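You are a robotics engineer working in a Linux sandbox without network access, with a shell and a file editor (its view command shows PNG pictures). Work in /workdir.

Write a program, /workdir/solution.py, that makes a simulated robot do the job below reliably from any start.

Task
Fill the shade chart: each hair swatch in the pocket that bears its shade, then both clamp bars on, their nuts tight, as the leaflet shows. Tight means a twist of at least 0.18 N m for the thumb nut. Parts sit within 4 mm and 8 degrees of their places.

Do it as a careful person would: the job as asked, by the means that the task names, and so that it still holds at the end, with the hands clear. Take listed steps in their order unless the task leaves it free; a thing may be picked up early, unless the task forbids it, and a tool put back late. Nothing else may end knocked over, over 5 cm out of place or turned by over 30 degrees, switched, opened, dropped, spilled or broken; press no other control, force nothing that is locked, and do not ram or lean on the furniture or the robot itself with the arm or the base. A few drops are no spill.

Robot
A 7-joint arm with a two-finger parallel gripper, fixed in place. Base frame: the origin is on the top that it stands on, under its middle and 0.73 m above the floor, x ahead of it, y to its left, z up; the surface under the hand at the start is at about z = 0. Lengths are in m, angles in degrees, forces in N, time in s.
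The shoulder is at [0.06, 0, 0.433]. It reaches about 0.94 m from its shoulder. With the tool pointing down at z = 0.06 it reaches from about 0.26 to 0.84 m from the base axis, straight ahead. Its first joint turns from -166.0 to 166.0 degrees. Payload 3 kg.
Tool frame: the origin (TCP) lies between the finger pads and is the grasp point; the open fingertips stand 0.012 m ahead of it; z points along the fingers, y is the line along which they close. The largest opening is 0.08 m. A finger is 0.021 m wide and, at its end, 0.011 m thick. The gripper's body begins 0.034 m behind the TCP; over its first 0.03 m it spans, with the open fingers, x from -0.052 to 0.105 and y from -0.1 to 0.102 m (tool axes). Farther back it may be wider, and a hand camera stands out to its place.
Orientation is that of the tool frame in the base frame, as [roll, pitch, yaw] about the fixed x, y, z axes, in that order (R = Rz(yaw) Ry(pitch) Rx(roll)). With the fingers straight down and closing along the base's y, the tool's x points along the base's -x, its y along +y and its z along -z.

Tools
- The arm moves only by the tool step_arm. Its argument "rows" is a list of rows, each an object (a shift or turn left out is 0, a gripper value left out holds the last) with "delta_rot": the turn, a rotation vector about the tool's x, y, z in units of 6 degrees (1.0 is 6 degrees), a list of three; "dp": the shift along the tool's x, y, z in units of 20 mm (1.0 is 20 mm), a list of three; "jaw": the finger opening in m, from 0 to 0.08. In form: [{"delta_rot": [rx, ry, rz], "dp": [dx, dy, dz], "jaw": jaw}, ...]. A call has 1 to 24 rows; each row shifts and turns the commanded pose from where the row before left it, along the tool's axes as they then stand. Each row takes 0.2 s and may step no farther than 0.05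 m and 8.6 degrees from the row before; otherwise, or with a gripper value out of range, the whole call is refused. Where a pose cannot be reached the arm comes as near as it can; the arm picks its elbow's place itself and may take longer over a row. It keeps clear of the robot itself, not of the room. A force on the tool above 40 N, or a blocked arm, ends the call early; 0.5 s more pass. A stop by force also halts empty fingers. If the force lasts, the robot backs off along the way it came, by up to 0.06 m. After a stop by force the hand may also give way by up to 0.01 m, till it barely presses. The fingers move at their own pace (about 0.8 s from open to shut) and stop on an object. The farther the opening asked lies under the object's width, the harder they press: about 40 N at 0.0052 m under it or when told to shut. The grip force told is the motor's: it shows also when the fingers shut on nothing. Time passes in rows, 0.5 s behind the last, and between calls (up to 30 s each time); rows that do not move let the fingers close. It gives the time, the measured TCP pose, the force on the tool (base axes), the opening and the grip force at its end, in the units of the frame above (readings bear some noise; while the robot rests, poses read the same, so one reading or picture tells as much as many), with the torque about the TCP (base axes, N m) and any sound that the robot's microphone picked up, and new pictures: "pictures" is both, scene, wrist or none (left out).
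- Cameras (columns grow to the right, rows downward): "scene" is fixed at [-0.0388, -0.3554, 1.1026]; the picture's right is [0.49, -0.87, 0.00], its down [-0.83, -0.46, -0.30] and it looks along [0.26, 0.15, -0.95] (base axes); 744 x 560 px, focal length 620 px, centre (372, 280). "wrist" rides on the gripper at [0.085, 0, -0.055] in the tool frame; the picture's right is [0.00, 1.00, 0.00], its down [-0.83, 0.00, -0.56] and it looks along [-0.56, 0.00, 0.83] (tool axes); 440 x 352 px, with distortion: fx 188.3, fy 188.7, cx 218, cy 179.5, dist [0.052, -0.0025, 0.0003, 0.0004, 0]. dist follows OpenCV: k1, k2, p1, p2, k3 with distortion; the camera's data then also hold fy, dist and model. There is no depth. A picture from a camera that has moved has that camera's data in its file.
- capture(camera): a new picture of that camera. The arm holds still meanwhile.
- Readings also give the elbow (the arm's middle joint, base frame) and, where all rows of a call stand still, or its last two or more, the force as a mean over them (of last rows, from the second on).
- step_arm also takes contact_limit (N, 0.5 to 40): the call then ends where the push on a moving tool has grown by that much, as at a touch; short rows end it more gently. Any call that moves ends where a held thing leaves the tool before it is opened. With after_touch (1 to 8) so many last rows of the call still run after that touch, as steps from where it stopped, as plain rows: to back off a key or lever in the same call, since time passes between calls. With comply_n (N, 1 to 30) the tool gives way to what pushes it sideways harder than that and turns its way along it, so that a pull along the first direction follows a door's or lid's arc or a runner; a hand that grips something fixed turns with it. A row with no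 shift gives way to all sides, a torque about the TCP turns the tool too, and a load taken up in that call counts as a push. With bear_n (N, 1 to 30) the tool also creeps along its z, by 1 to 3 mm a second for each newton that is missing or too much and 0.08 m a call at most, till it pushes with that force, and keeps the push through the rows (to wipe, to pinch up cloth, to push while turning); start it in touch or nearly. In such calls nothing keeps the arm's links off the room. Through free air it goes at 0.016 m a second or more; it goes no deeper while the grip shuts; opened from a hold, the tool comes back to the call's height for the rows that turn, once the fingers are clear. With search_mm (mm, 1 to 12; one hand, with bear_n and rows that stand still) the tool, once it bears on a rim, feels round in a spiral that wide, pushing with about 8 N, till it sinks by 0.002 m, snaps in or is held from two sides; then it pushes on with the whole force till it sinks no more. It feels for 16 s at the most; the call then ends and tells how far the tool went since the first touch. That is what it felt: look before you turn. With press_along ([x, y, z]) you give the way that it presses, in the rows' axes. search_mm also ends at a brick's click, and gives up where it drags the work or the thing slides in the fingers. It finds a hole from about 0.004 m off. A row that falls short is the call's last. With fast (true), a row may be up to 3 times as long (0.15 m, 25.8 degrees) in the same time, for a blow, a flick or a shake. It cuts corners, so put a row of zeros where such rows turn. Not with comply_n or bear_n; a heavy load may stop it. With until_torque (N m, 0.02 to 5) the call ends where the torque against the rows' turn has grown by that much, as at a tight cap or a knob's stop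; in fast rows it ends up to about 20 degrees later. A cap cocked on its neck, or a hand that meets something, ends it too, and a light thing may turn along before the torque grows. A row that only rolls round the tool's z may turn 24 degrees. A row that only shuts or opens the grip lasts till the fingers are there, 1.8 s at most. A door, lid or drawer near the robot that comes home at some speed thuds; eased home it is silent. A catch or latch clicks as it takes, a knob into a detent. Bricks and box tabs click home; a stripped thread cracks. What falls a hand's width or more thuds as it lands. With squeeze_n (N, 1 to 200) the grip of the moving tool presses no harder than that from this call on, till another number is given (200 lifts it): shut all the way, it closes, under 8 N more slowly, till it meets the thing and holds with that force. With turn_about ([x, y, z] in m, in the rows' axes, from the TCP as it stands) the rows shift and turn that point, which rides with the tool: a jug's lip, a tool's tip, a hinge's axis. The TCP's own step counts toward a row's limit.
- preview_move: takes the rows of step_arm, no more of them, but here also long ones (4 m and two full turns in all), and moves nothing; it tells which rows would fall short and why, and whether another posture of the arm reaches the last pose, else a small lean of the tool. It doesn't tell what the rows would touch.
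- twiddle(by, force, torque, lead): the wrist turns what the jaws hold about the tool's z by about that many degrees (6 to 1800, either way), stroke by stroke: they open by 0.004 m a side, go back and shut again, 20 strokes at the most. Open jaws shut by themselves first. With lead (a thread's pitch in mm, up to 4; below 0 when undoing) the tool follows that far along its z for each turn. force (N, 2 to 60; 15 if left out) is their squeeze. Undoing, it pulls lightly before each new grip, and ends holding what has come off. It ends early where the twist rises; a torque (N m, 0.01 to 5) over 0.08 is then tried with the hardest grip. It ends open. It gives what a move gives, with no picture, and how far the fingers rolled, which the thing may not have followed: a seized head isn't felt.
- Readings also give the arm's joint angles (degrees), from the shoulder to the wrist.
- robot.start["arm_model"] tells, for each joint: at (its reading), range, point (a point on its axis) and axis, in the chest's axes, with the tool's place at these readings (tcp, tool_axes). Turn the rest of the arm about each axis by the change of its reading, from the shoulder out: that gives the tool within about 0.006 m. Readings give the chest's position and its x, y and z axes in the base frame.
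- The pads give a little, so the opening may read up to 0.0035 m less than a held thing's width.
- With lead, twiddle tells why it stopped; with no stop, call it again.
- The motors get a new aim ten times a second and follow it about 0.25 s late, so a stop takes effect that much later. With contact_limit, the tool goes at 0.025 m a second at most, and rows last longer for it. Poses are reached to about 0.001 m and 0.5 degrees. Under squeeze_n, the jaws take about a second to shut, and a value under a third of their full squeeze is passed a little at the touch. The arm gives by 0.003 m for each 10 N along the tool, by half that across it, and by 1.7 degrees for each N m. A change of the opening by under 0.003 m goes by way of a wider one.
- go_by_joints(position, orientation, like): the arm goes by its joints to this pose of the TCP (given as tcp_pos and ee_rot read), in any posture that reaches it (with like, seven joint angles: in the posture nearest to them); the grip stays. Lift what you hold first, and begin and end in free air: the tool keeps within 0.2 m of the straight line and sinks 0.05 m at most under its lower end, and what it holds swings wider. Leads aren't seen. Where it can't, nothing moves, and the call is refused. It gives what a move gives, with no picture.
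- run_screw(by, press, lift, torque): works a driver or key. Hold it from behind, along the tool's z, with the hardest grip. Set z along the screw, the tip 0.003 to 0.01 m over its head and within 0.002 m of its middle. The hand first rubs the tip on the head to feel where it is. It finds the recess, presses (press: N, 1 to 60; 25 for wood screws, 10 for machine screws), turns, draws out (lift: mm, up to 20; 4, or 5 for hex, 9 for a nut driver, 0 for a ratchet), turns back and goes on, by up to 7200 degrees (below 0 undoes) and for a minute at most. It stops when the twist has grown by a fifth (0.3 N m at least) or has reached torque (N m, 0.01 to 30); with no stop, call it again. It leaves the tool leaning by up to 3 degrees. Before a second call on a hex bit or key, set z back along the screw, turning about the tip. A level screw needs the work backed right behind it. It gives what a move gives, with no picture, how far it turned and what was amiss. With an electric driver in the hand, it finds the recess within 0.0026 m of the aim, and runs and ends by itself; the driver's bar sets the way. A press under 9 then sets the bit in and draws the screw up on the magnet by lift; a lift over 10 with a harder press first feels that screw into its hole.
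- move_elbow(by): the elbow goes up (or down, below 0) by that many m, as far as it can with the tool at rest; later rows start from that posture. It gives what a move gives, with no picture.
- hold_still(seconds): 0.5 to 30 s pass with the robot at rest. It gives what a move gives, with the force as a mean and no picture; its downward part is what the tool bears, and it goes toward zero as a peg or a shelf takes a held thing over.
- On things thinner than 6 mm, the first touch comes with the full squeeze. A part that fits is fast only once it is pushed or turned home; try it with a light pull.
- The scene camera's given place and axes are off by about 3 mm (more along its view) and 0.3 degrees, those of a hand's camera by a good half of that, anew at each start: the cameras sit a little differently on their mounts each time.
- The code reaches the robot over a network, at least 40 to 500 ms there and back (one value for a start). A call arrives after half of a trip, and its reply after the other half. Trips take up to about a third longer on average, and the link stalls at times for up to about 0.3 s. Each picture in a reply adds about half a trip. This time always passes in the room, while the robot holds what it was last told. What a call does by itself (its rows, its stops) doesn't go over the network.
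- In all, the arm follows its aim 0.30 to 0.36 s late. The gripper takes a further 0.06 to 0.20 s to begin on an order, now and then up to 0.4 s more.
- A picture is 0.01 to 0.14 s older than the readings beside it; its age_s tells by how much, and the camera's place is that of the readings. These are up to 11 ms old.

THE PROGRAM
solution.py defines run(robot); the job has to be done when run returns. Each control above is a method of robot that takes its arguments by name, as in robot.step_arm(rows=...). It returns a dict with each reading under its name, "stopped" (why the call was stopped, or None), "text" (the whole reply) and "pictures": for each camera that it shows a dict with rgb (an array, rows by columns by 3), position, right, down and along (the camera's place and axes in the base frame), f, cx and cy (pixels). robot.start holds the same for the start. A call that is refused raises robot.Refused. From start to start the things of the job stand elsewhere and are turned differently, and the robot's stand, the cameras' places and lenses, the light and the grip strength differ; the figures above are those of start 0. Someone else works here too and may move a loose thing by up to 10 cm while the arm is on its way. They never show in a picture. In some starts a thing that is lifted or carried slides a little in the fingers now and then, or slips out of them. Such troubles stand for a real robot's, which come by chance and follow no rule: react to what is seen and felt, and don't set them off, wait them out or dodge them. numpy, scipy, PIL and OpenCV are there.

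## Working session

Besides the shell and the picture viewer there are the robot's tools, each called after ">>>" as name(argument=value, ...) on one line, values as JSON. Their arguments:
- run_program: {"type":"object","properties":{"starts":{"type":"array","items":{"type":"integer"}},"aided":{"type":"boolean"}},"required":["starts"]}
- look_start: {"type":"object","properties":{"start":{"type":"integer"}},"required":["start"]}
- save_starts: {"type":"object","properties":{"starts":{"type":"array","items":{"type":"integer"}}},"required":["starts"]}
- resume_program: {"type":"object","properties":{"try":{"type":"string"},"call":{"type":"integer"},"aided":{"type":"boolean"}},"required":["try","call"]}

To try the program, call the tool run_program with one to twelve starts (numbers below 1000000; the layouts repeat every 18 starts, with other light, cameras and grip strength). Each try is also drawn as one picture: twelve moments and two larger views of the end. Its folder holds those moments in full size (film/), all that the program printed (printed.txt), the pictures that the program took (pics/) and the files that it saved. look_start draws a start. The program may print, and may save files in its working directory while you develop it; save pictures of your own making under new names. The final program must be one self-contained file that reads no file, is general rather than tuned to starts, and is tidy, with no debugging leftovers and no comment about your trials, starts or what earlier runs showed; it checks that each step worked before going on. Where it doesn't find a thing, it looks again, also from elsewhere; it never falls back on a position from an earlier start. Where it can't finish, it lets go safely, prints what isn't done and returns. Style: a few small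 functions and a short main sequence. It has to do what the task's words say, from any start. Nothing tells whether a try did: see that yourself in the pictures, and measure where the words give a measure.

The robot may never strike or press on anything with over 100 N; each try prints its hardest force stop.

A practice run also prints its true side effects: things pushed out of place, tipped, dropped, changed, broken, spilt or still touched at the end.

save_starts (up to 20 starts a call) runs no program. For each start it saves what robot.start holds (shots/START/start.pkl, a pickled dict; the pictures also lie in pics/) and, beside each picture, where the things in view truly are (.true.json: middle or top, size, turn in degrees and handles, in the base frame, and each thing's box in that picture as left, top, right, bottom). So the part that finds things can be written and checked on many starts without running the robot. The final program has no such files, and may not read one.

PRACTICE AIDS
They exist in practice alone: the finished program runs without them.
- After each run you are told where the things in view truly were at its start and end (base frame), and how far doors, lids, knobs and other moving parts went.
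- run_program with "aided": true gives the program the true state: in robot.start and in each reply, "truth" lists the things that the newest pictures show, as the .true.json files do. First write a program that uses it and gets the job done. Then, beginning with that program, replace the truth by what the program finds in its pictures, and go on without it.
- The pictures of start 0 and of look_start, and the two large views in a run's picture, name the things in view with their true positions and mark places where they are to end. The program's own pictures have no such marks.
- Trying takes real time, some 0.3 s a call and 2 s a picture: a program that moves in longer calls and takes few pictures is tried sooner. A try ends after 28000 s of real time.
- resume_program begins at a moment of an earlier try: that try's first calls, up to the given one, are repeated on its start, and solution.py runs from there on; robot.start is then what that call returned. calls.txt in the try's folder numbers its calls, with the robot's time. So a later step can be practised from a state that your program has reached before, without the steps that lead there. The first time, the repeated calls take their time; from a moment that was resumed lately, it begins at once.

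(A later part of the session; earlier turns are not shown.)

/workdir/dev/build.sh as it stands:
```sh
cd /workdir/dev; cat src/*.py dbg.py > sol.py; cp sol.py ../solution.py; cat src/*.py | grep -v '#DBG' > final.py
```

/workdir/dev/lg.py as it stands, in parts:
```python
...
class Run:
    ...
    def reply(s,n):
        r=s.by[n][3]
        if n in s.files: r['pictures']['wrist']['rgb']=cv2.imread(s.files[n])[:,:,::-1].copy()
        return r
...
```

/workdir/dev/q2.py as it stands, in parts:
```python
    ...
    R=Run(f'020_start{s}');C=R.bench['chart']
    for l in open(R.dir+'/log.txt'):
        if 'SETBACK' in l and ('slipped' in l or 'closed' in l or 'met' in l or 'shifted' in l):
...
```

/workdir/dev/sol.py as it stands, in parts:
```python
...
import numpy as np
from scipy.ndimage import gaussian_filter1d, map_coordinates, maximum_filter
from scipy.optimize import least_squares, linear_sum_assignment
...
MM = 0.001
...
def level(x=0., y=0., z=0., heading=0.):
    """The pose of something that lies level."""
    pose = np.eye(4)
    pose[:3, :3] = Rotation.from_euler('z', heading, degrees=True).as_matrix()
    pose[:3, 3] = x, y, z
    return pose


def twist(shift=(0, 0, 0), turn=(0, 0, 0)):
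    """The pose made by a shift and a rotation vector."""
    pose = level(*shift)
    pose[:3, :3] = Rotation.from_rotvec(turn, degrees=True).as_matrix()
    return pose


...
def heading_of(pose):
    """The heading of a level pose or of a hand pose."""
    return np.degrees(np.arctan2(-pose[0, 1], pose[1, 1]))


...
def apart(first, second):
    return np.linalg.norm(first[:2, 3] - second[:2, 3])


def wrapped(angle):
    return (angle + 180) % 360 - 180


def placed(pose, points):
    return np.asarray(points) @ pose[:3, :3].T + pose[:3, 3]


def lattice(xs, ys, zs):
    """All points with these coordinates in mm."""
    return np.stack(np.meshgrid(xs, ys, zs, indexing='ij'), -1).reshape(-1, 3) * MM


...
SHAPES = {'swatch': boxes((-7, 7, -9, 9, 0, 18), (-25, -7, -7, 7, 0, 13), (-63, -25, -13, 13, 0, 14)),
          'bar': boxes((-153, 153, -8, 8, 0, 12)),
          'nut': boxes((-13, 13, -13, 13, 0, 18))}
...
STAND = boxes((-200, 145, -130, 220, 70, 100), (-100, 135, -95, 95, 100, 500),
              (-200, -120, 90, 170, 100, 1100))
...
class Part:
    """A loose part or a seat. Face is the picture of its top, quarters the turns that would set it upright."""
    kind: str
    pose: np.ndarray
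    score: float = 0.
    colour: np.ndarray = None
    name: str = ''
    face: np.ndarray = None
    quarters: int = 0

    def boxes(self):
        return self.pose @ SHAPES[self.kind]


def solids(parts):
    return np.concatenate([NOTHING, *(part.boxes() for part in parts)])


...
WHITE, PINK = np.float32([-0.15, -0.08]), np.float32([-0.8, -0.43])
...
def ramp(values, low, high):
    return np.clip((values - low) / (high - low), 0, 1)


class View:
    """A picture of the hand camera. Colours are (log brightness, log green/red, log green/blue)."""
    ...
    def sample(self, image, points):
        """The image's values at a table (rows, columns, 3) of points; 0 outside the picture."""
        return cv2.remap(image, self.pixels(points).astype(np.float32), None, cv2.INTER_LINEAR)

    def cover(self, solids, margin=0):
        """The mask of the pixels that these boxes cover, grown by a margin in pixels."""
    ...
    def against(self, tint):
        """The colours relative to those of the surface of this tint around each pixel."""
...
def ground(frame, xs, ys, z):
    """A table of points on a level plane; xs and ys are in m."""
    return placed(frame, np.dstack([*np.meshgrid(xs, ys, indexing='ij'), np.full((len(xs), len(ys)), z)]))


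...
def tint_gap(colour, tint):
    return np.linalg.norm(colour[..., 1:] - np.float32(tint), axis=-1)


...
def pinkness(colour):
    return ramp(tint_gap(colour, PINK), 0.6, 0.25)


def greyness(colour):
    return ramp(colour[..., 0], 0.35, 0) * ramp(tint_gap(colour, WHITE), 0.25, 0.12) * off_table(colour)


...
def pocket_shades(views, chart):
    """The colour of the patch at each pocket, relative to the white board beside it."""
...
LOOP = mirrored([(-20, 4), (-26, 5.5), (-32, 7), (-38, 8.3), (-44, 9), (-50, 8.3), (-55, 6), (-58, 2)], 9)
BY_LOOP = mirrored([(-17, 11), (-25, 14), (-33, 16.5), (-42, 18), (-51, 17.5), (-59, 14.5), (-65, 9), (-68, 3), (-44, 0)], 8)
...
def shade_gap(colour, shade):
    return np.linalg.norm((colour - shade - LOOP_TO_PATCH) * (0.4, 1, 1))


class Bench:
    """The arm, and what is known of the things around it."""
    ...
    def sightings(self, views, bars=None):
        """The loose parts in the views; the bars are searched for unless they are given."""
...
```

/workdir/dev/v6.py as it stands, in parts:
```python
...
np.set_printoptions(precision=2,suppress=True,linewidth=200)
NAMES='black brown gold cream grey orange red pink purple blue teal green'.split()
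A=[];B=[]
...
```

View /workdir/dev/s1.png

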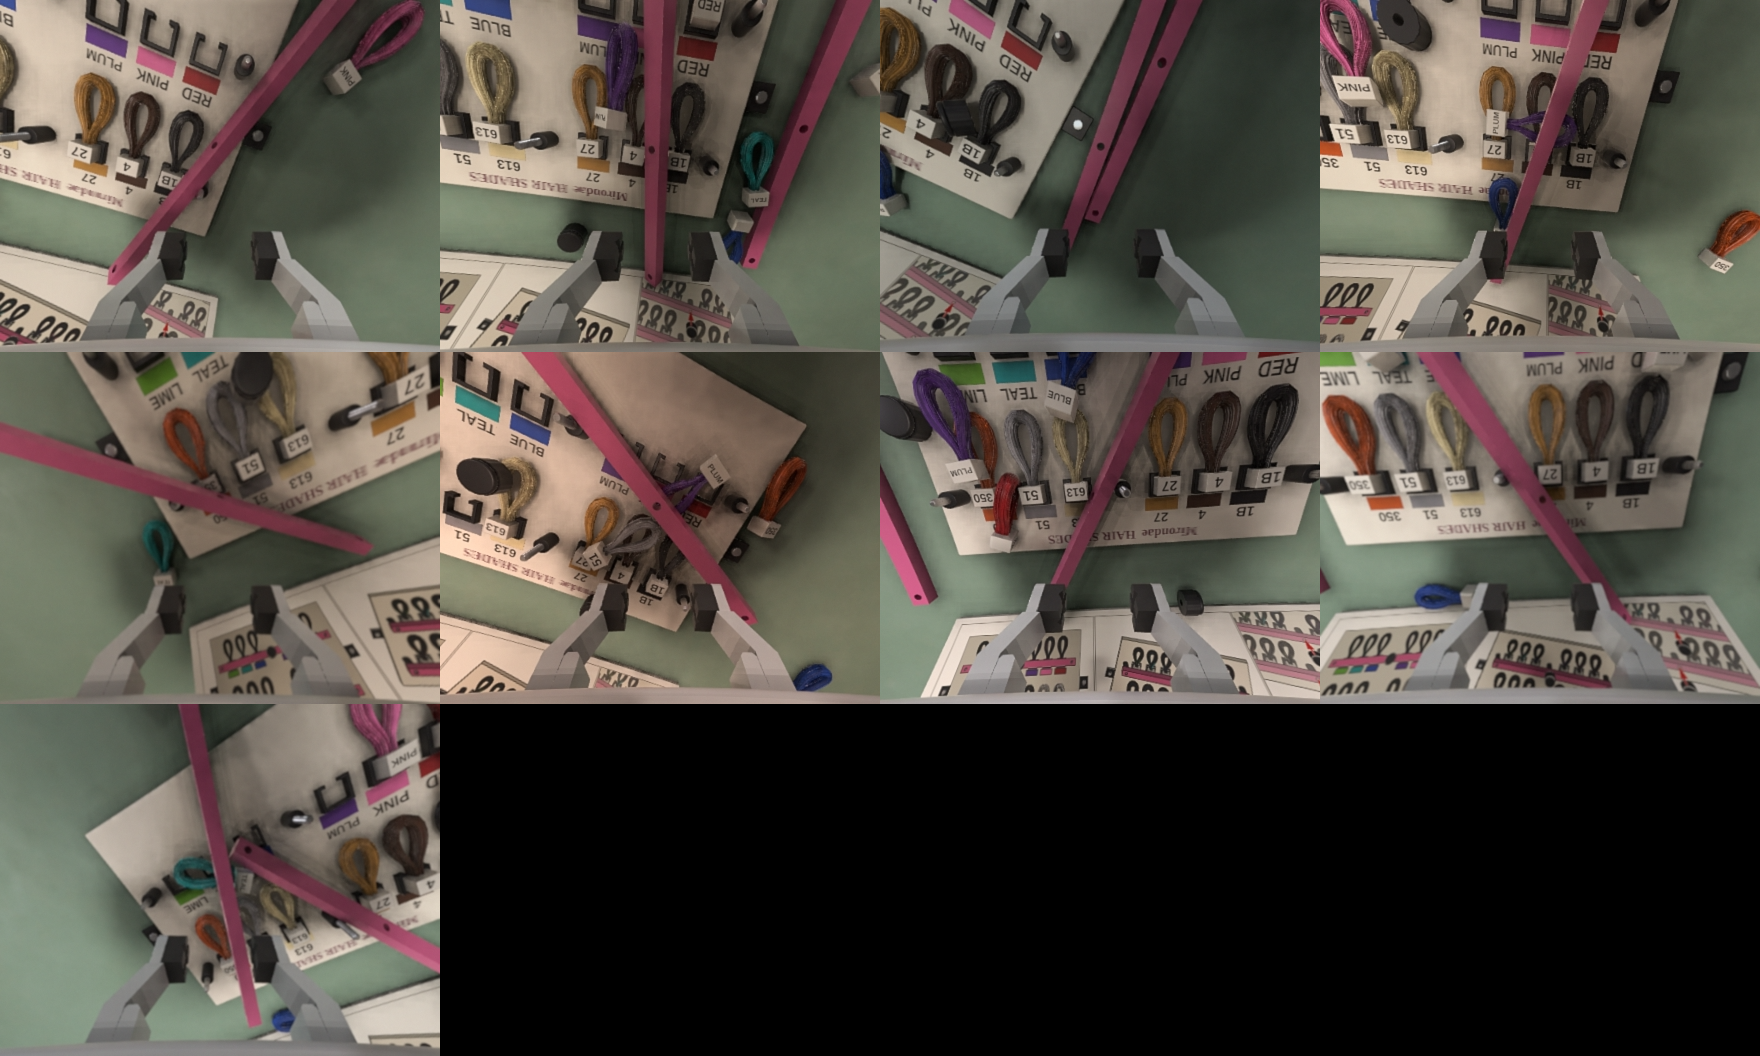

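```bash
cd /workdir/dev; python - <<'E'
def sub(f,a,b):
    s=open(f).read();assert s.count(a)==1,(f,a,s.count(a));open(f,'w').write(s.replace(a,b))
sub('src/a_model.py','import gaussian_filter1d,','import gaussian_filter, gaussian_filter1d,')
sub('src/a_model.py','''    """A loose part or a seat. Face is the picture of its top, quarters the turns that would set it upright."""
    kind: str
    pose: np.ndarray
    score: float = 0.
    colour: np.ndarray = None
    name: str = ''
    face: np.ndarray = None
    quarters: int = 0

    def boxes(self):
        return self.pose @ SHAPES[self.kind]
''','''    """Face is the picture of its top, quarters are the quarter turns that would set it upright."""
    kind: str
    pose: np.ndarray
    score: float = 0.
    colour: np.ndarray = None
    face: np.ndarray = None
    quarters: int = 0

    def boxes(self):
        return self.pose @ SHAPES[self.kind]


@dataclass(eq=False)
class Seat(Part):
    """The place of a part on the chart. Shade is the colour that a pocket bears, colour that of its swatch."""
    name: str = ''
    shade: np.ndarray = None
    setbacks: int = 0
''')
open('src/b_vision.py','a').write('''

# ---------------------------------------------------------------- finding a part that has fallen anyhow

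def ball(radius):
    points = lattice(*[(-1, 0, 1)] * 3)
    points = points[points.any(1)]
    return radius * MM * points / np.linalg.norm(points, axis=1, keepdims=True)


MIDDLE = {'swatch': np.array([-0.04, 0, 0.009]), 'bar': np.array([0, 0, 0.006]), 'nut': np.array([0, 0, 0.009])}
CORE = {'swatch': np.concatenate([LOOP, lattice([-11, -15], [0], [9])]) - MIDDLE['swatch'],
        'bar': lattice(np.linspace(-148, 148, 16), [-3, 3], [-3, 3]),
        'nut': ball(8)}
SHELL = {'swatch': np.concatenate([BY_LOOP, LOOP[::2] + (0, 0, 0.012), LOOP[1::2] - (0, 0, 0.012),
                                   lattice([0, 3], [0], [9])]) - MIDDLE['swatch'],
         'bar': np.concatenate([lattice(np.linspace(-148, 148, 6), [-10, 10], [-10, 10]), lattice([-160, 160], [-3, 3], [-3, 3])]),
         'nut': ball(18)}


def resemblance(colour, part):
    """How much each pixel has the colour of this part, from 0 to 1."""
    if part.kind != 'swatch':
        return pinkness(colour) if part.kind == 'bar' else greyness(colour + np.float32([0.3, 0, 0]))
    gap = np.linalg.norm((colour - part.colour) * (0.25, 1, 1), axis=-1)
    return ramp(gap / (0.12 + 0.25 * tint_gap(part.colour, WHITE)), 1.2, 0.6).astype(np.float32)


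def carve(views, images, masks, axes):
    """How well the images agree that each point of a grid is filled; the nearer views count for more."""
    layers = []
    for z in axes[2]:
        points, total, weights = ground(level(), *axes[:2], z), 0, 1e-9
        for view, image, mask in zip(views, images, masks):
            weight = view.sample(mask, points) / ((points - view.eye) ** 2).sum(2)
            total, weights = total + weight * view.sample(image, points), weights + weight
        layers.append((total / weights) ** 2)
    return np.dstack(layers)


def fit_volume(volume, cell, kind, peak):
    """The score and pose, in cells and degrees, with which a part's model best fills a volume near one of its peaks."""
    def score(places):
        turns = Rotation.from_euler('xyz', places[:, 3:], degrees=True).as_matrix()
        core, shell = (map_coordinates(volume, (turns @ points.T / cell + places[:, :3, None]).swapaxes(0, 1), order=1).mean(1)
                       for points in (CORE[kind], SHELL[kind]))
        return core - 0.7 * shell - (np.abs(places[:, 4]) > 45)

    chance, places = np.random.default_rng(0), np.array([[*peak, 0, 0, heading] for heading in range(0, 360, 10)])
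    spread = np.r_[np.full(3, (0.03 if kind == 'bar' else 0.008) / cell), 40, 12, 20]
    for scale in 0.8 ** np.arange(22):
        tries = places[chance.integers(len(places), size=1000)] + scale * spread * chance.normal(size=(1000, 6))
        places = np.concatenate([places, tries])
        places = places[np.argsort(-score(places))[:30]]
    return score(places)[0], places[0]


def find_stray(views, tint, like, known, hidden, centre, reach):
    """The best match, at any height and slant, for a part like this one outside the known boxes; its pose is its middle's."""
    cell = max(reach / 130, 0.002)
    axes = [*(np.arange(middle - reach, middle + reach, cell) for middle in centre), np.arange(0.001, 0.07, cell)]
    corner = np.array([axis[0] for axis in axes])
    volume = carve(views, [resemblance(view.against(tint), like) for view in views],
                   [view.free * (1 - view.cover(hidden)) for view in views], axes)
    cells = np.argwhere(volume > 0.05)
    for box in known:
        volume[tuple(cells[np.abs(placed(np.linalg.inv(box), corner + cell * cells)).max(1) < 1].T)] = 0
    blurred = gaussian_filter(volume, 0.007 / cell)
    peaks = sorted(np.argwhere(blurred == maximum_filter(blurred, 9)), key=lambda peak: -blurred[tuple(peak)])
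    score, place = max((fit_volume(volume, cell, like.kind, peak) for peak in peaks[:4]), key=lambda fit: fit[0])
    return Part(like.kind, level(*corner + cell * place[:3], place[5]) @ twist(turn=(0, place[4], 0)), score)
''')
E
sh build.sh
cat > q7.py <<'E'
from lg import *
from sol import *
import time
ORDER='black brown gold cream grey orange red pink purple blue teal green'.split()
def report(p,T,kind):
    c,h=np.array(T['centre']),T['yaw']+(90 if kind=='swatch' else 0)
    mid=p.pose[:3,3]+(p.pose[:3,0]*.012 if kind=='swatch' else 0)
    e=level(heading=-h)[:3,:3]@(mid-c)*1e3
    return f"{p.score:.2f} e={e.round()} dh={wrapped(heading_of(p.pose)-h):.0f} p={np.degrees(np.arcsin(p.pose[2,0])):.0f}"
for s in sys.argv[1:]:
    R=Run(s);B=R.bench;fs=list(R.files)
    b=Bench.__new__(Bench);b.__dict__.update(B);b.filled=[]
    V=[View(R.reply(n),B['mount']) for n in fs[:6]]
    P=[p for p in b.sightings(V) if p.kind=='swatch'];sh=pocket_shades([View(R.reply(n),B['mount']) for n in fs[:12]],B['chart'])
    i,j=linear_sum_assignment(np.array([[shade_gap(p.colour,c) for p in P] for c in sh]));hair={ORDER[a]:P[k] for a,k in zip(i,j)}
    filled=solids(Part(p['kind'],p['pose']) for p in B['filled']);known=np.concatenate([B['board'],filled]);hidden=np.concatenate([B['leaflet'],STAND])
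    nall=[int(l[1:5]) for l in open(R.dir+'/log.txt') if 'ALL' in l][0]
    last=[n for n in fs if n>nall];VA=[View(R.reply(n),B['mount']) for n in last]
    TA={}
    for n in last:
        for t in R.by[n][3]['truth']: TA[t['name'],tuple(np.round(t['centre'],3))]=t
    TA=[t for t in TA.values() if any(k in t['name'] for k in SHAPES)]
    def part(t):
        k=[k for k in SHAPES if k in t['name']][0];sw=k=='swatch'
        return Part(k,level(*t['centre'][:2],t['centre'][2]-(.006 if k=='bar' else .009),t['yaw']+90*sw)@level(.028*sw))
    for T in TA:
        p=part(T)
        if (T['centre'][2]<.0095 and T['tilt']<3) or (p.kind=='swatch' and any(apart(p.pose,f['pose'])<.004 and abs(T['centre'][2]-.019)<.002 for f in B['filled'])): continue
        like=hair[T['name'].split()[0]] if p.kind=='swatch' else p
        kn=np.concatenate([known,solids(part(t) for t in TA if t is not T and (t['centre'][2]<.0095 or (t['name']==T['name'])))])
        t=time.time();f=find_stray(VA,B['tint'],like,kn,hidden,(.3,0),.52)
        g=find_stray(VA,B['tint'],like,kn,hidden,f.pose[:2,3],.2 if p.kind=='bar' else .06)
        print(f"{s[-2:]} {T['name'][:6]:6s} z{T['centre'][2]*1e3:.0f} t{T['tilt']:3d} |",report(f,T,p.kind),'|',report(g,T,p.kind),round(time.time()-t),flush=True)
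E
(python q7.py 021_start19 021_start20 021_start21 021_start22 > a.txt 2>&1 &  python q7.py 021_start23 021_start24 021_start34 021_start7 > b.txt 2>&1; wait); cat a.txt b.txt
```

```text
19 red ha z13 t164 | 0.60 e=[ 2. -0.  5.] dh=178 p=23 | 0.71 e=[ 2. -0.  5.] dh=177 p=22 15
19 purple z35 t  6 | 0.82 e=[-2. -1. -2.] dh=2 p=15 | 0.90 e=[-1. -1. -4.] dh=2 p=11 10
19 blue h z14 t161 | 0.80 e=[4. 0. 3.] dh=180 p=30 | 0.87 e=[ 3. -0.  5.] dh=-177 p=26 10
19 clamp  z28 t 65 | 0.86 e=[-2. -1. -3.] dh=180 p=8 | 0.89 e=[ 0. -0. -3.] dh=180 p=8 17
19 thumb  z19 t  0 | 0.76 e=[ 290. -755.   42.] dh=38 p=-0 | 0.80 e=[ 330. -816.   39.] dh=93 p=9 12
19 thumb  z13 t 89 | 0.76 e=[194. 383.  48.] dh=170 p=-0 | 0.80 e=[212. 454.  45.] dh=-135 p=9 15
20 purple z27 t 46 | 0.72 e=[-30. -19.  -6.] dh=-100 p=-34 | 0.91 e=[-1.  0.  1.] dh=-4 p=-1 11
20 blue h z7 t174 | 0.90 e=[ 3. -1.  4.] dh=-179 p=10 | 0.97 e=[ 3. -1.  4.] dh=-178 p=12 10
20 green  z9 t164 | 0.75 e=[0. 2. 4.] dh=177 p=0 | 0.86 e=[2. 0. 7.] dh=-176 p=11 13
20 clamp  z30 t138 | 0.86 e=[-5.  1. -2.] dh=-180 p=6 | 0.90 e=[-6.  1. -4.] dh=180 p=5 23
20 thumb  z13 t151 | 0.82 e=[ 253. -857.   -4.] dh=69 p=-9 | 0.81 e=[ 193. -892.   48.] dh=-121 p=6 16
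21 red ha z35 t  7 | 0.70 e=[-1.  0. -3.] dh=3 p=8 | 0.77 e=[-2.  0. -2.] dh=5 p=13 11
21 pink h z7 t174 | 0.89 e=[ 1. -1.  3.] dh=179 p=12 | 0.95 e=[-0. -1.  5.] dh=-177 p=8 13
21 blue h z16 t 12 | 0.73 e=[-2. -1. -5.] dh=-6 p=-20 | 0.77 e=[-1.  0. -5.] dh=6 p=-15 12
21 teal h z31 t  0 | 0.66 e=[-2.  1.  1.] dh=0 p=3 | 0.75 e=[-1.  0. -2.] dh=-2 p=-3 12
21 clamp  z6 t180 | 0.88 e=[-1. -0.  3.] dh=0 p=-0 | 0.92 e=[-1. -1.  4.] dh=-180 p=-0 24
21 thumb  z19 t  0 | 0.77 e=[ 884. -115.  -10.] dh=-60 p=-1 | 0.82 e=[ 882. -182.   42.] dh=-46 p=-1 15
21 thumb  z25 t 58 | 0.77 e=[-725.  238.  -16.] dh=104 p=-1 | 0.82 e=[-704.  302.   36.] dh=118 p=-1 14
22 red ha z13 t180 | 0.58 e=[-0.  1.  8.] dh=179 p=0 | 0.68 e=[ 0. -0.  8.] dh=-178 p=0 10
22 pink h z29 t 29 | 0.83 e=[-35. 170.  30.] dh=-27 p=-4 | 0.87 e=[-35. 171.  30.] dh=-27 p=-4 10
22 purple z31 t  0 | 0.42 e=[ 34. -64. -10.] dh=-13 p=-40 | 0.54 e=[ 36. -63. -10.] dh=-176 p=-37 10
22 blue h z13 t174 | 0.64 e=[-0.  1.  4.] dh=180 p=-7 | 0.75 e=[0. 1. 7.] dh=177 p=-3 11
22 clamp  z41 t 91 | 0.88 e=[-10.   1.   0.] dh=-1 p=-8 | 0.92 e=[-7.  0. -2.] dh=-1 p=-9 15
22 thumb  z19 t  0 | 0.81 e=[593. 655. -10.] dh=15 p=11 | 0.81 e=[654. 620.  42.] dh=16 p=-6 10
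22 thumb  z19 t180 | 0.81 e=[-765. -193.  -10.] dh=159 p=11 | 0.81 e=[-794. -129.   42.] dh=160 p=-6 11
23 red ha z23 t  6 | 0.57 e=[-2. -2. -4.] dh=-6 p=11 | 0.67 e=[-0. -1. -6.] dh=1 p=12 10
23 purple z19 t  0 | 0.69 e=[-1. -1. -1.] dh=0 p=-0 | 0.82 e=[-1.  0. -2.] dh=2 p=2 10
23 blue h z17 t 14 | 0.65 e=[-22.   0.   4.] dh=-177 p=19 | 0.71 e=[-22.   0.   4.] dh=-178 p=20 9
23 clamp  z35 t100 | 0.86 e=[-1. -2. -3.] dh=180 p=10 | 0.89 e=[ 1. -1. -3.] dh=-0 p=-10 20
23 thumb  z31 t  0 | 0.80 e=[ 356. -646.   29.] dh=-107 p=-9 | 0.82 e=[ 295. -677.   30.] dh=-117 p=-1 12
23 thumb  z31 t  0 | 0.80 e=[163. 814.  29.] dh=42 p=-9 | 0.82 e=[232. 810.  30.] dh=32 p=-1 12
24 grey h z31 t  1 | 0.95 e=[-171.  536.   28.] dh=53 p=-9 | 0.95 e=[-201.  585.  -18.] dh=-143 p=-7 9
24 orange z14 t 26 | 0.76 e=[-0. -2. -5.] dh=-1 p=2 | 0.82 e=[-2. -1. -6.] dh=-0 p=-0 10
24 red ha z25 t 90 | 0.77 e=[ 3.  0. -3.] dh=-89 p=-8 | 0.84 e=[ 3.  2. -3.] dh=-90 p=-9 9
24 purple z27 t 14 | 0.54 e=[10.  3. -0.] dh=-22 p=-45 | 0.63 e=[11.  4.  0.] dh=-21 p=-42 11
24 clamp  z31 t166 | 0.87 e=[ 4. -1.  5.] dh=0 p=-3 | 0.90 e=[ 3. -1.  5.] dh=0 p=-2 21
24 thumb  z31 t  0 | 0.74 e=[-367. -579.   30.] dh=119 p=-0 | 0.84 e=[-386. -645.  -22.] dh=-67 p=4 13
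24 thumb  z19 t  0 | 0.74 e=[-528.  439.   42.] dh=9 p=-0 | 0.84 e=[-583.  479.  -10.] dh=-177 p=4 13
34 red ha z27 t 95 | 0.63 e=[-3.  6.  2.] dh=-124 p=-29 | 0.69 e=[ 5. 19.  8.] dh=59 p=29 11
34 purple z31 t  0 | 0.85 e=[-1.  0. -2.] dh=1 p=0 | 0.91 e=[-1. -0. -1.] dh=-4 p=-5 13
34 blue h z28 t  7 | 0.51 e=[-2. -1. -1.] dh=3 p=6 | 0.55 e=[-2. -0. -0.] dh=5 p=6 11
34 teal h z17 t174 | 0.78 e=[ 0. -1.  3.] dh=-178 p=6 | 0.88 e=[ 1. -0.  3.] dh=179 p=7 13
34 clamp  z24 t 75 | 0.90 e=[-8. -0. -4.] dh=180 p=0 | 0.93 e=[-7. -1. -4.] dh=-1 p=-0 21
34 thumb  z13 t 89 | 0.64 e=[830. 131.  -3.] dh=160 p=3 | 0.68 e=[797.  97.  48.] dh=56 p=-1 13
34 thumb  z19 t  0 | 0.64 e=[-390. -518.   -9.] dh=42 p=3 | 0.68 e=[-405. -472.   42.] dh=-62 p=-1 14
t7 purple z19 t  0 | 0.44 e=[-16.   4.   3.] dh=174 p=-8 | 0.51 e=[-3. -1. -4.] dh=5 p=-0 10
t7 blue h z7 t174 | 0.78 e=[ 1.  1. -1.] dh=-179 p=9 | 0.88 e=[2. 1. 1.] dh=-179 p=12 9
t7 teal h z25 t  0 | 0.55 e=[-21.  -0.   4.] dh=174 p=-45 | 0.62 e=[-13.   8.   9.] dh=5 p=45 12
t7 green  z37 t 10 | 0.64 e=[-1.  1. -5.] dh=-2 p=-10 | 0.72 e=[-1.  0. -3.] dh=2 p=-8 10
t7 clamp  z31 t 43 | 0.80 e=[-5.  1. -1.] dh=-180 p=-2 | 0.84 e=[-4.  0. -3.] dh=-0 p=1 16
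t7 clamp  z34 t 98 | 0.84 e=[ 0. -1. -1.] dh=1 p=12 | 0.88 e=[-0. -1. -1.] dh=1 p=12 17
t7 thumb  z19 t  0 | 0.75 e=[ 595. -269.   -9.] dh=-70 p=9 | 0.81 e=[ 565. -336.   42.] dh=102 p=12 9
t7 thumb  z9 t180 | 0.75 e=[ 175. -555.    1.] dh=-92 p=9 | 0.81 e=[ 122. -606.   52.] dh=80 p=12 11
```

```bash
cd /workdir/dev; ls; wc -l src/*; cat build.sh; cat src/a_model.py
```

```text
a.txt
b.txt
base.py
build.sh
c1.py
c2.py
cal.py
cal0.pkl
cal2.py
charts.pkl
dbg.py
fake.py
final.py
geo.py
h1.py
h2.py
h_a.txt
h_b.txt
layouts.pkl
lg.py
m0.png
m1.png
m2.png
mont.py
o.png
ov.py
ov2.py
ov3.py
parts.pkl
q1.py
q2.py
q3.py
q4.py
q5.py
q6.py
q7.py
q8.py
q9.py
res.py
s1.png
s2.png
s3.png
shades.pkl
show.py
sol.py
src
src_020
src_old
st.py
t1.py
t10.py
t11.py
t12.py
t13.py
t14.py
t15.py
t16.py
t17.py
t18.py
t19.py
t2.py
t3.py
t4.py
t5.py
t6.py
t7.py
t8.py
t9.py
t9f.py
tr.py
v1.py
v2.py
v3.py
v4.py
v5.py
v6.py
x1.py
x10.py
x2.py
x3.py
x4.py
x5.py
x6.py
x7.py
x8.py
x9.py
z0.png
  177 src/a_model.py
  467 src/b_vision.py
  184 src/c_motion.py
  203 src/d_bench.py
  374 src/e_job.py
 1405 total
cd /workdir/dev; cat src/*.py dbg.py > sol.py; cp sol.py ../solution.py; cat src/*.py | grep -v '#DBG' > final.py
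"""Fills the hair shade chart: twelve swatches, two clamp bars, two thumb nuts.

Poses are 4 x 4 matrices in the base frame, lengths are in m and angles in degrees. A part's own
frame stands on its underside: in the middle of a swatch's tag with the loop along -x, in the
middle of a bar with x along it, on the axis of a nut. The chart's frame stands on the table
between its two rows, with x away from the robot.
"""
import itertools
from contextlib import suppress
from dataclasses import dataclass
from functools import partial

import cv2
import numpy as np
from scipy.ndimage import gaussian_filter, gaussian_filter1d, map_coordinates, maximum_filter
from scipy.optimize import least_squares, linear_sum_assignment
from scipy.spatial import Delaunay
from scipy.spatial.transform import Rotation

MM = 0.001


# ---------------------------------------------------------------- poses and boxes

def level(x=0., y=0., z=0., heading=0.):
    """The pose of something that lies level."""
    pose = np.eye(4)
    pose[:3, :3] = Rotation.from_euler('z', heading, degrees=True).as_matrix()
    pose[:3, 3] = x, y, z
    return pose


def twist(shift=(0, 0, 0), turn=(0, 0, 0)):
    """The pose made by a shift and a rotation vector."""
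    pose = level(*shift)
    pose[:3, :3] = Rotation.from_rotvec(turn, degrees=True).as_matrix()
    return pose


def hand_pose(x, y, z, heading, lean=0.):
    """Fingers down, the camera looking along the heading, the wrist leaning that way too."""
    return level(x, y, z, heading) @ twist(turn=(0, 180 + lean, 0))


def raised(pose, height):
    return level(z=height) @ pose


def heading_of(pose):
    """The heading of a level pose or of a hand pose."""
    return np.degrees(np.arctan2(-pose[0, 1], pose[1, 1]))


def turn_of(pose):
    return Rotation.from_matrix(pose[:3, :3]).as_rotvec(degrees=True)


def between(first, second):
    """The second pose in the frame of the first."""
    return np.linalg.inv(first) @ second


def apart(first, second):
    return np.linalg.norm(first[:2, 3] - second[:2, 3])


def wrapped(angle):
    return (angle + 180) % 360 - 180


def placed(pose, points):
    return np.asarray(points) @ pose[:3, :3].T + pose[:3, 3]


def lattice(xs, ys, zs):
    """All points with these coordinates in mm."""
    return np.stack(np.meshgrid(xs, ys, zs, indexing='ij'), -1).reshape(-1, 3) * MM


def boxes(*spans):
    """Boxes from (x0, x1, y0, y1, z0, z1) in mm, each as the map of the unit cube onto it."""
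    ends = np.reshape(spans, (-1, 3, 2)) * MM
    return np.array([level(*e.mean(1)) @ np.diag([*np.ptp(e, axis=1) / 2, 1]) for e in ends])


def corners(box):
    return placed(box, list(itertools.product((-1, 1), repeat=3)))


def clearance(first, second):
    """The least gap between two sets of boxes, by separating axes; below 0 they overlap."""
    first, second = first.reshape(-1, 4, 4), second.reshape(-1, 4, 4)
    radius = [np.linalg.norm(b[:, :3, :3], axis=(1, 2)) for b in (first, second)]
    offset = first[:, None, :3, 3] - second[None, :, :3, 3]
    i, j = np.nonzero(np.linalg.norm(offset, axis=2) < radius[0][:, None] + radius[1] + 0.05)
    if not len(i):
        return 0.05
    a, b = first[i, :3, :3].swapaxes(1, 2), second[j, :3, :3].swapaxes(1, 2)
    axes = np.concatenate([a, b, np.cross(a[:, :, None], b[:, None]).reshape(-1, 9, 3)], 1)
    axes /= np.linalg.norm(axes, axis=2, keepdims=True) + 1e-15
    reach = np.abs(axes @ np.concatenate([a, b], 1).swapaxes(1, 2)).sum(2)
    gaps = np.abs(axes @ offset[i, j, :, None])[..., 0] - reach
    return np.where(reach > 1e-4, gaps, -1).max(1).min()


# ---------------------------------------------------------------- the things of the job

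ROWS = (52.5, -52.5)
POCKETS = [(x, y) for x in ROWS for y in (114, 76, 38, -38, -76, -114)]
PINS = (143.5, -143.5)
BOARD = (-128.6, 109.8, -164, 164, 0, 10)
CHART = boxes(BOARD, (-21, 1, -185, 185, 0, 5),
              *[(x - 10, x + 10, -127, 127, 10, 16) for x in ROWS],
              *[(x - 6.5, x + 6.5, y - 6.5, y + 6.5, 10, 29) for x in ROWS for y in (0, *PINS)],
              *[(x - 3, x + 3, y - 3, y + 3, 29, 43 if y else 53) for x in ROWS for y in (0, *PINS)])
LEAFLET = np.concatenate([level(side * 0.097) @ twist(turn=(0, -side * 20, 0))
                          @ boxes((-3, 3, -210, 210, 0, 283)) for side in (-1, 1)])
SHAPES = {'swatch': boxes((-7, 7, -9, 9, 0, 18), (-25, -7, -7, 7, 0, 13), (-63, -25, -13, 13, 0, 14)),
          'bar': boxes((-153, 153, -8, 8, 0, 12)),
          'nut': boxes((-13, 13, -13, 13, 0, 18))}

TABLE = boxes((-900, 900, -900, 900, -50, 0))
CLUTTER = boxes((-900, 900, -900, 900, -50, 22))
NOTHING = np.zeros((0, 4, 4))

SHOULDER = np.array([0.06, 0., 0.433])
MID_ROLL, ROLL_RANGE = 45, 153
STAND = boxes((-200, 145, -130, 220, 70, 100), (-100, 135, -95, 95, 100, 500),
              (-200, -120, 90, 170, 100, 1100))
HAND = np.concatenate([boxes((-24, 24, -102, 102, -60, -35), (-34, 34, -102, 102, -160, -60),
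                             (-55, 55, -55, 55, -300, -105), (30, 85, -7, 7, -105, -62)),
                       twist((0.085, 0, -0.055), (0, -34, 0)) @ boxes((-13, 13, -13, 13, -25, 1))])


def forearm(pose):
    """The box round the forearm, which bulges to the left, when the hand is at this pose and the elbow is up."""
    back = placed(pose, (0, 0, -0.207))
    x, y, z = back - SHOULDER
    slope = np.arccos(min((np.linalg.norm([x, y, z]) - 0.04) / 0.72, 1)) - np.arctan2(z, np.hypot(x, y))
    frame = level(*back, np.degrees(np.arctan2(y, x))) @ twist(turn=(0, np.degrees(slope), 0))
    side = np.cross(frame[:3, 0], pose[:3, 2])
    toward = np.cross(side, pose[:3, 2]) / (np.linalg.norm(side) + 1e-9)
    return level(*0.088 * toward) @ frame @ boxes((-260, 55, -75, 150, -60, 60))


def fingers(opening):
    inner = opening / MM / 2
    return boxes(*[(-10.5, 10.5, *sorted((side * inner, side * (inner + thick))), *reach)
                   for side in (-1, 1) for thick, reach in ((13, (-4, 12)), (25, (-34, -4)))])


@dataclass(eq=False)
class Part:
    """Face is the picture of its top, quarters are the quarter turns that would set it upright."""
    kind: str
    pose: np.ndarray
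    score: float = 0.
    colour: np.ndarray = None
    face: np.ndarray = None
    quarters: int = 0

    def boxes(self):
        return self.pose @ SHAPES[self.kind]


@dataclass(eq=False)
class Seat(Part):
    """The place of a part on the chart. Shade is the colour that a pocket bears, colour that of its swatch."""
    name: str = ''
    shade: np.ndarray = None
    setbacks: int = 0


def solids(parts):
    return np.concatenate([NOTHING, *(part.boxes() for part in parts)])
```

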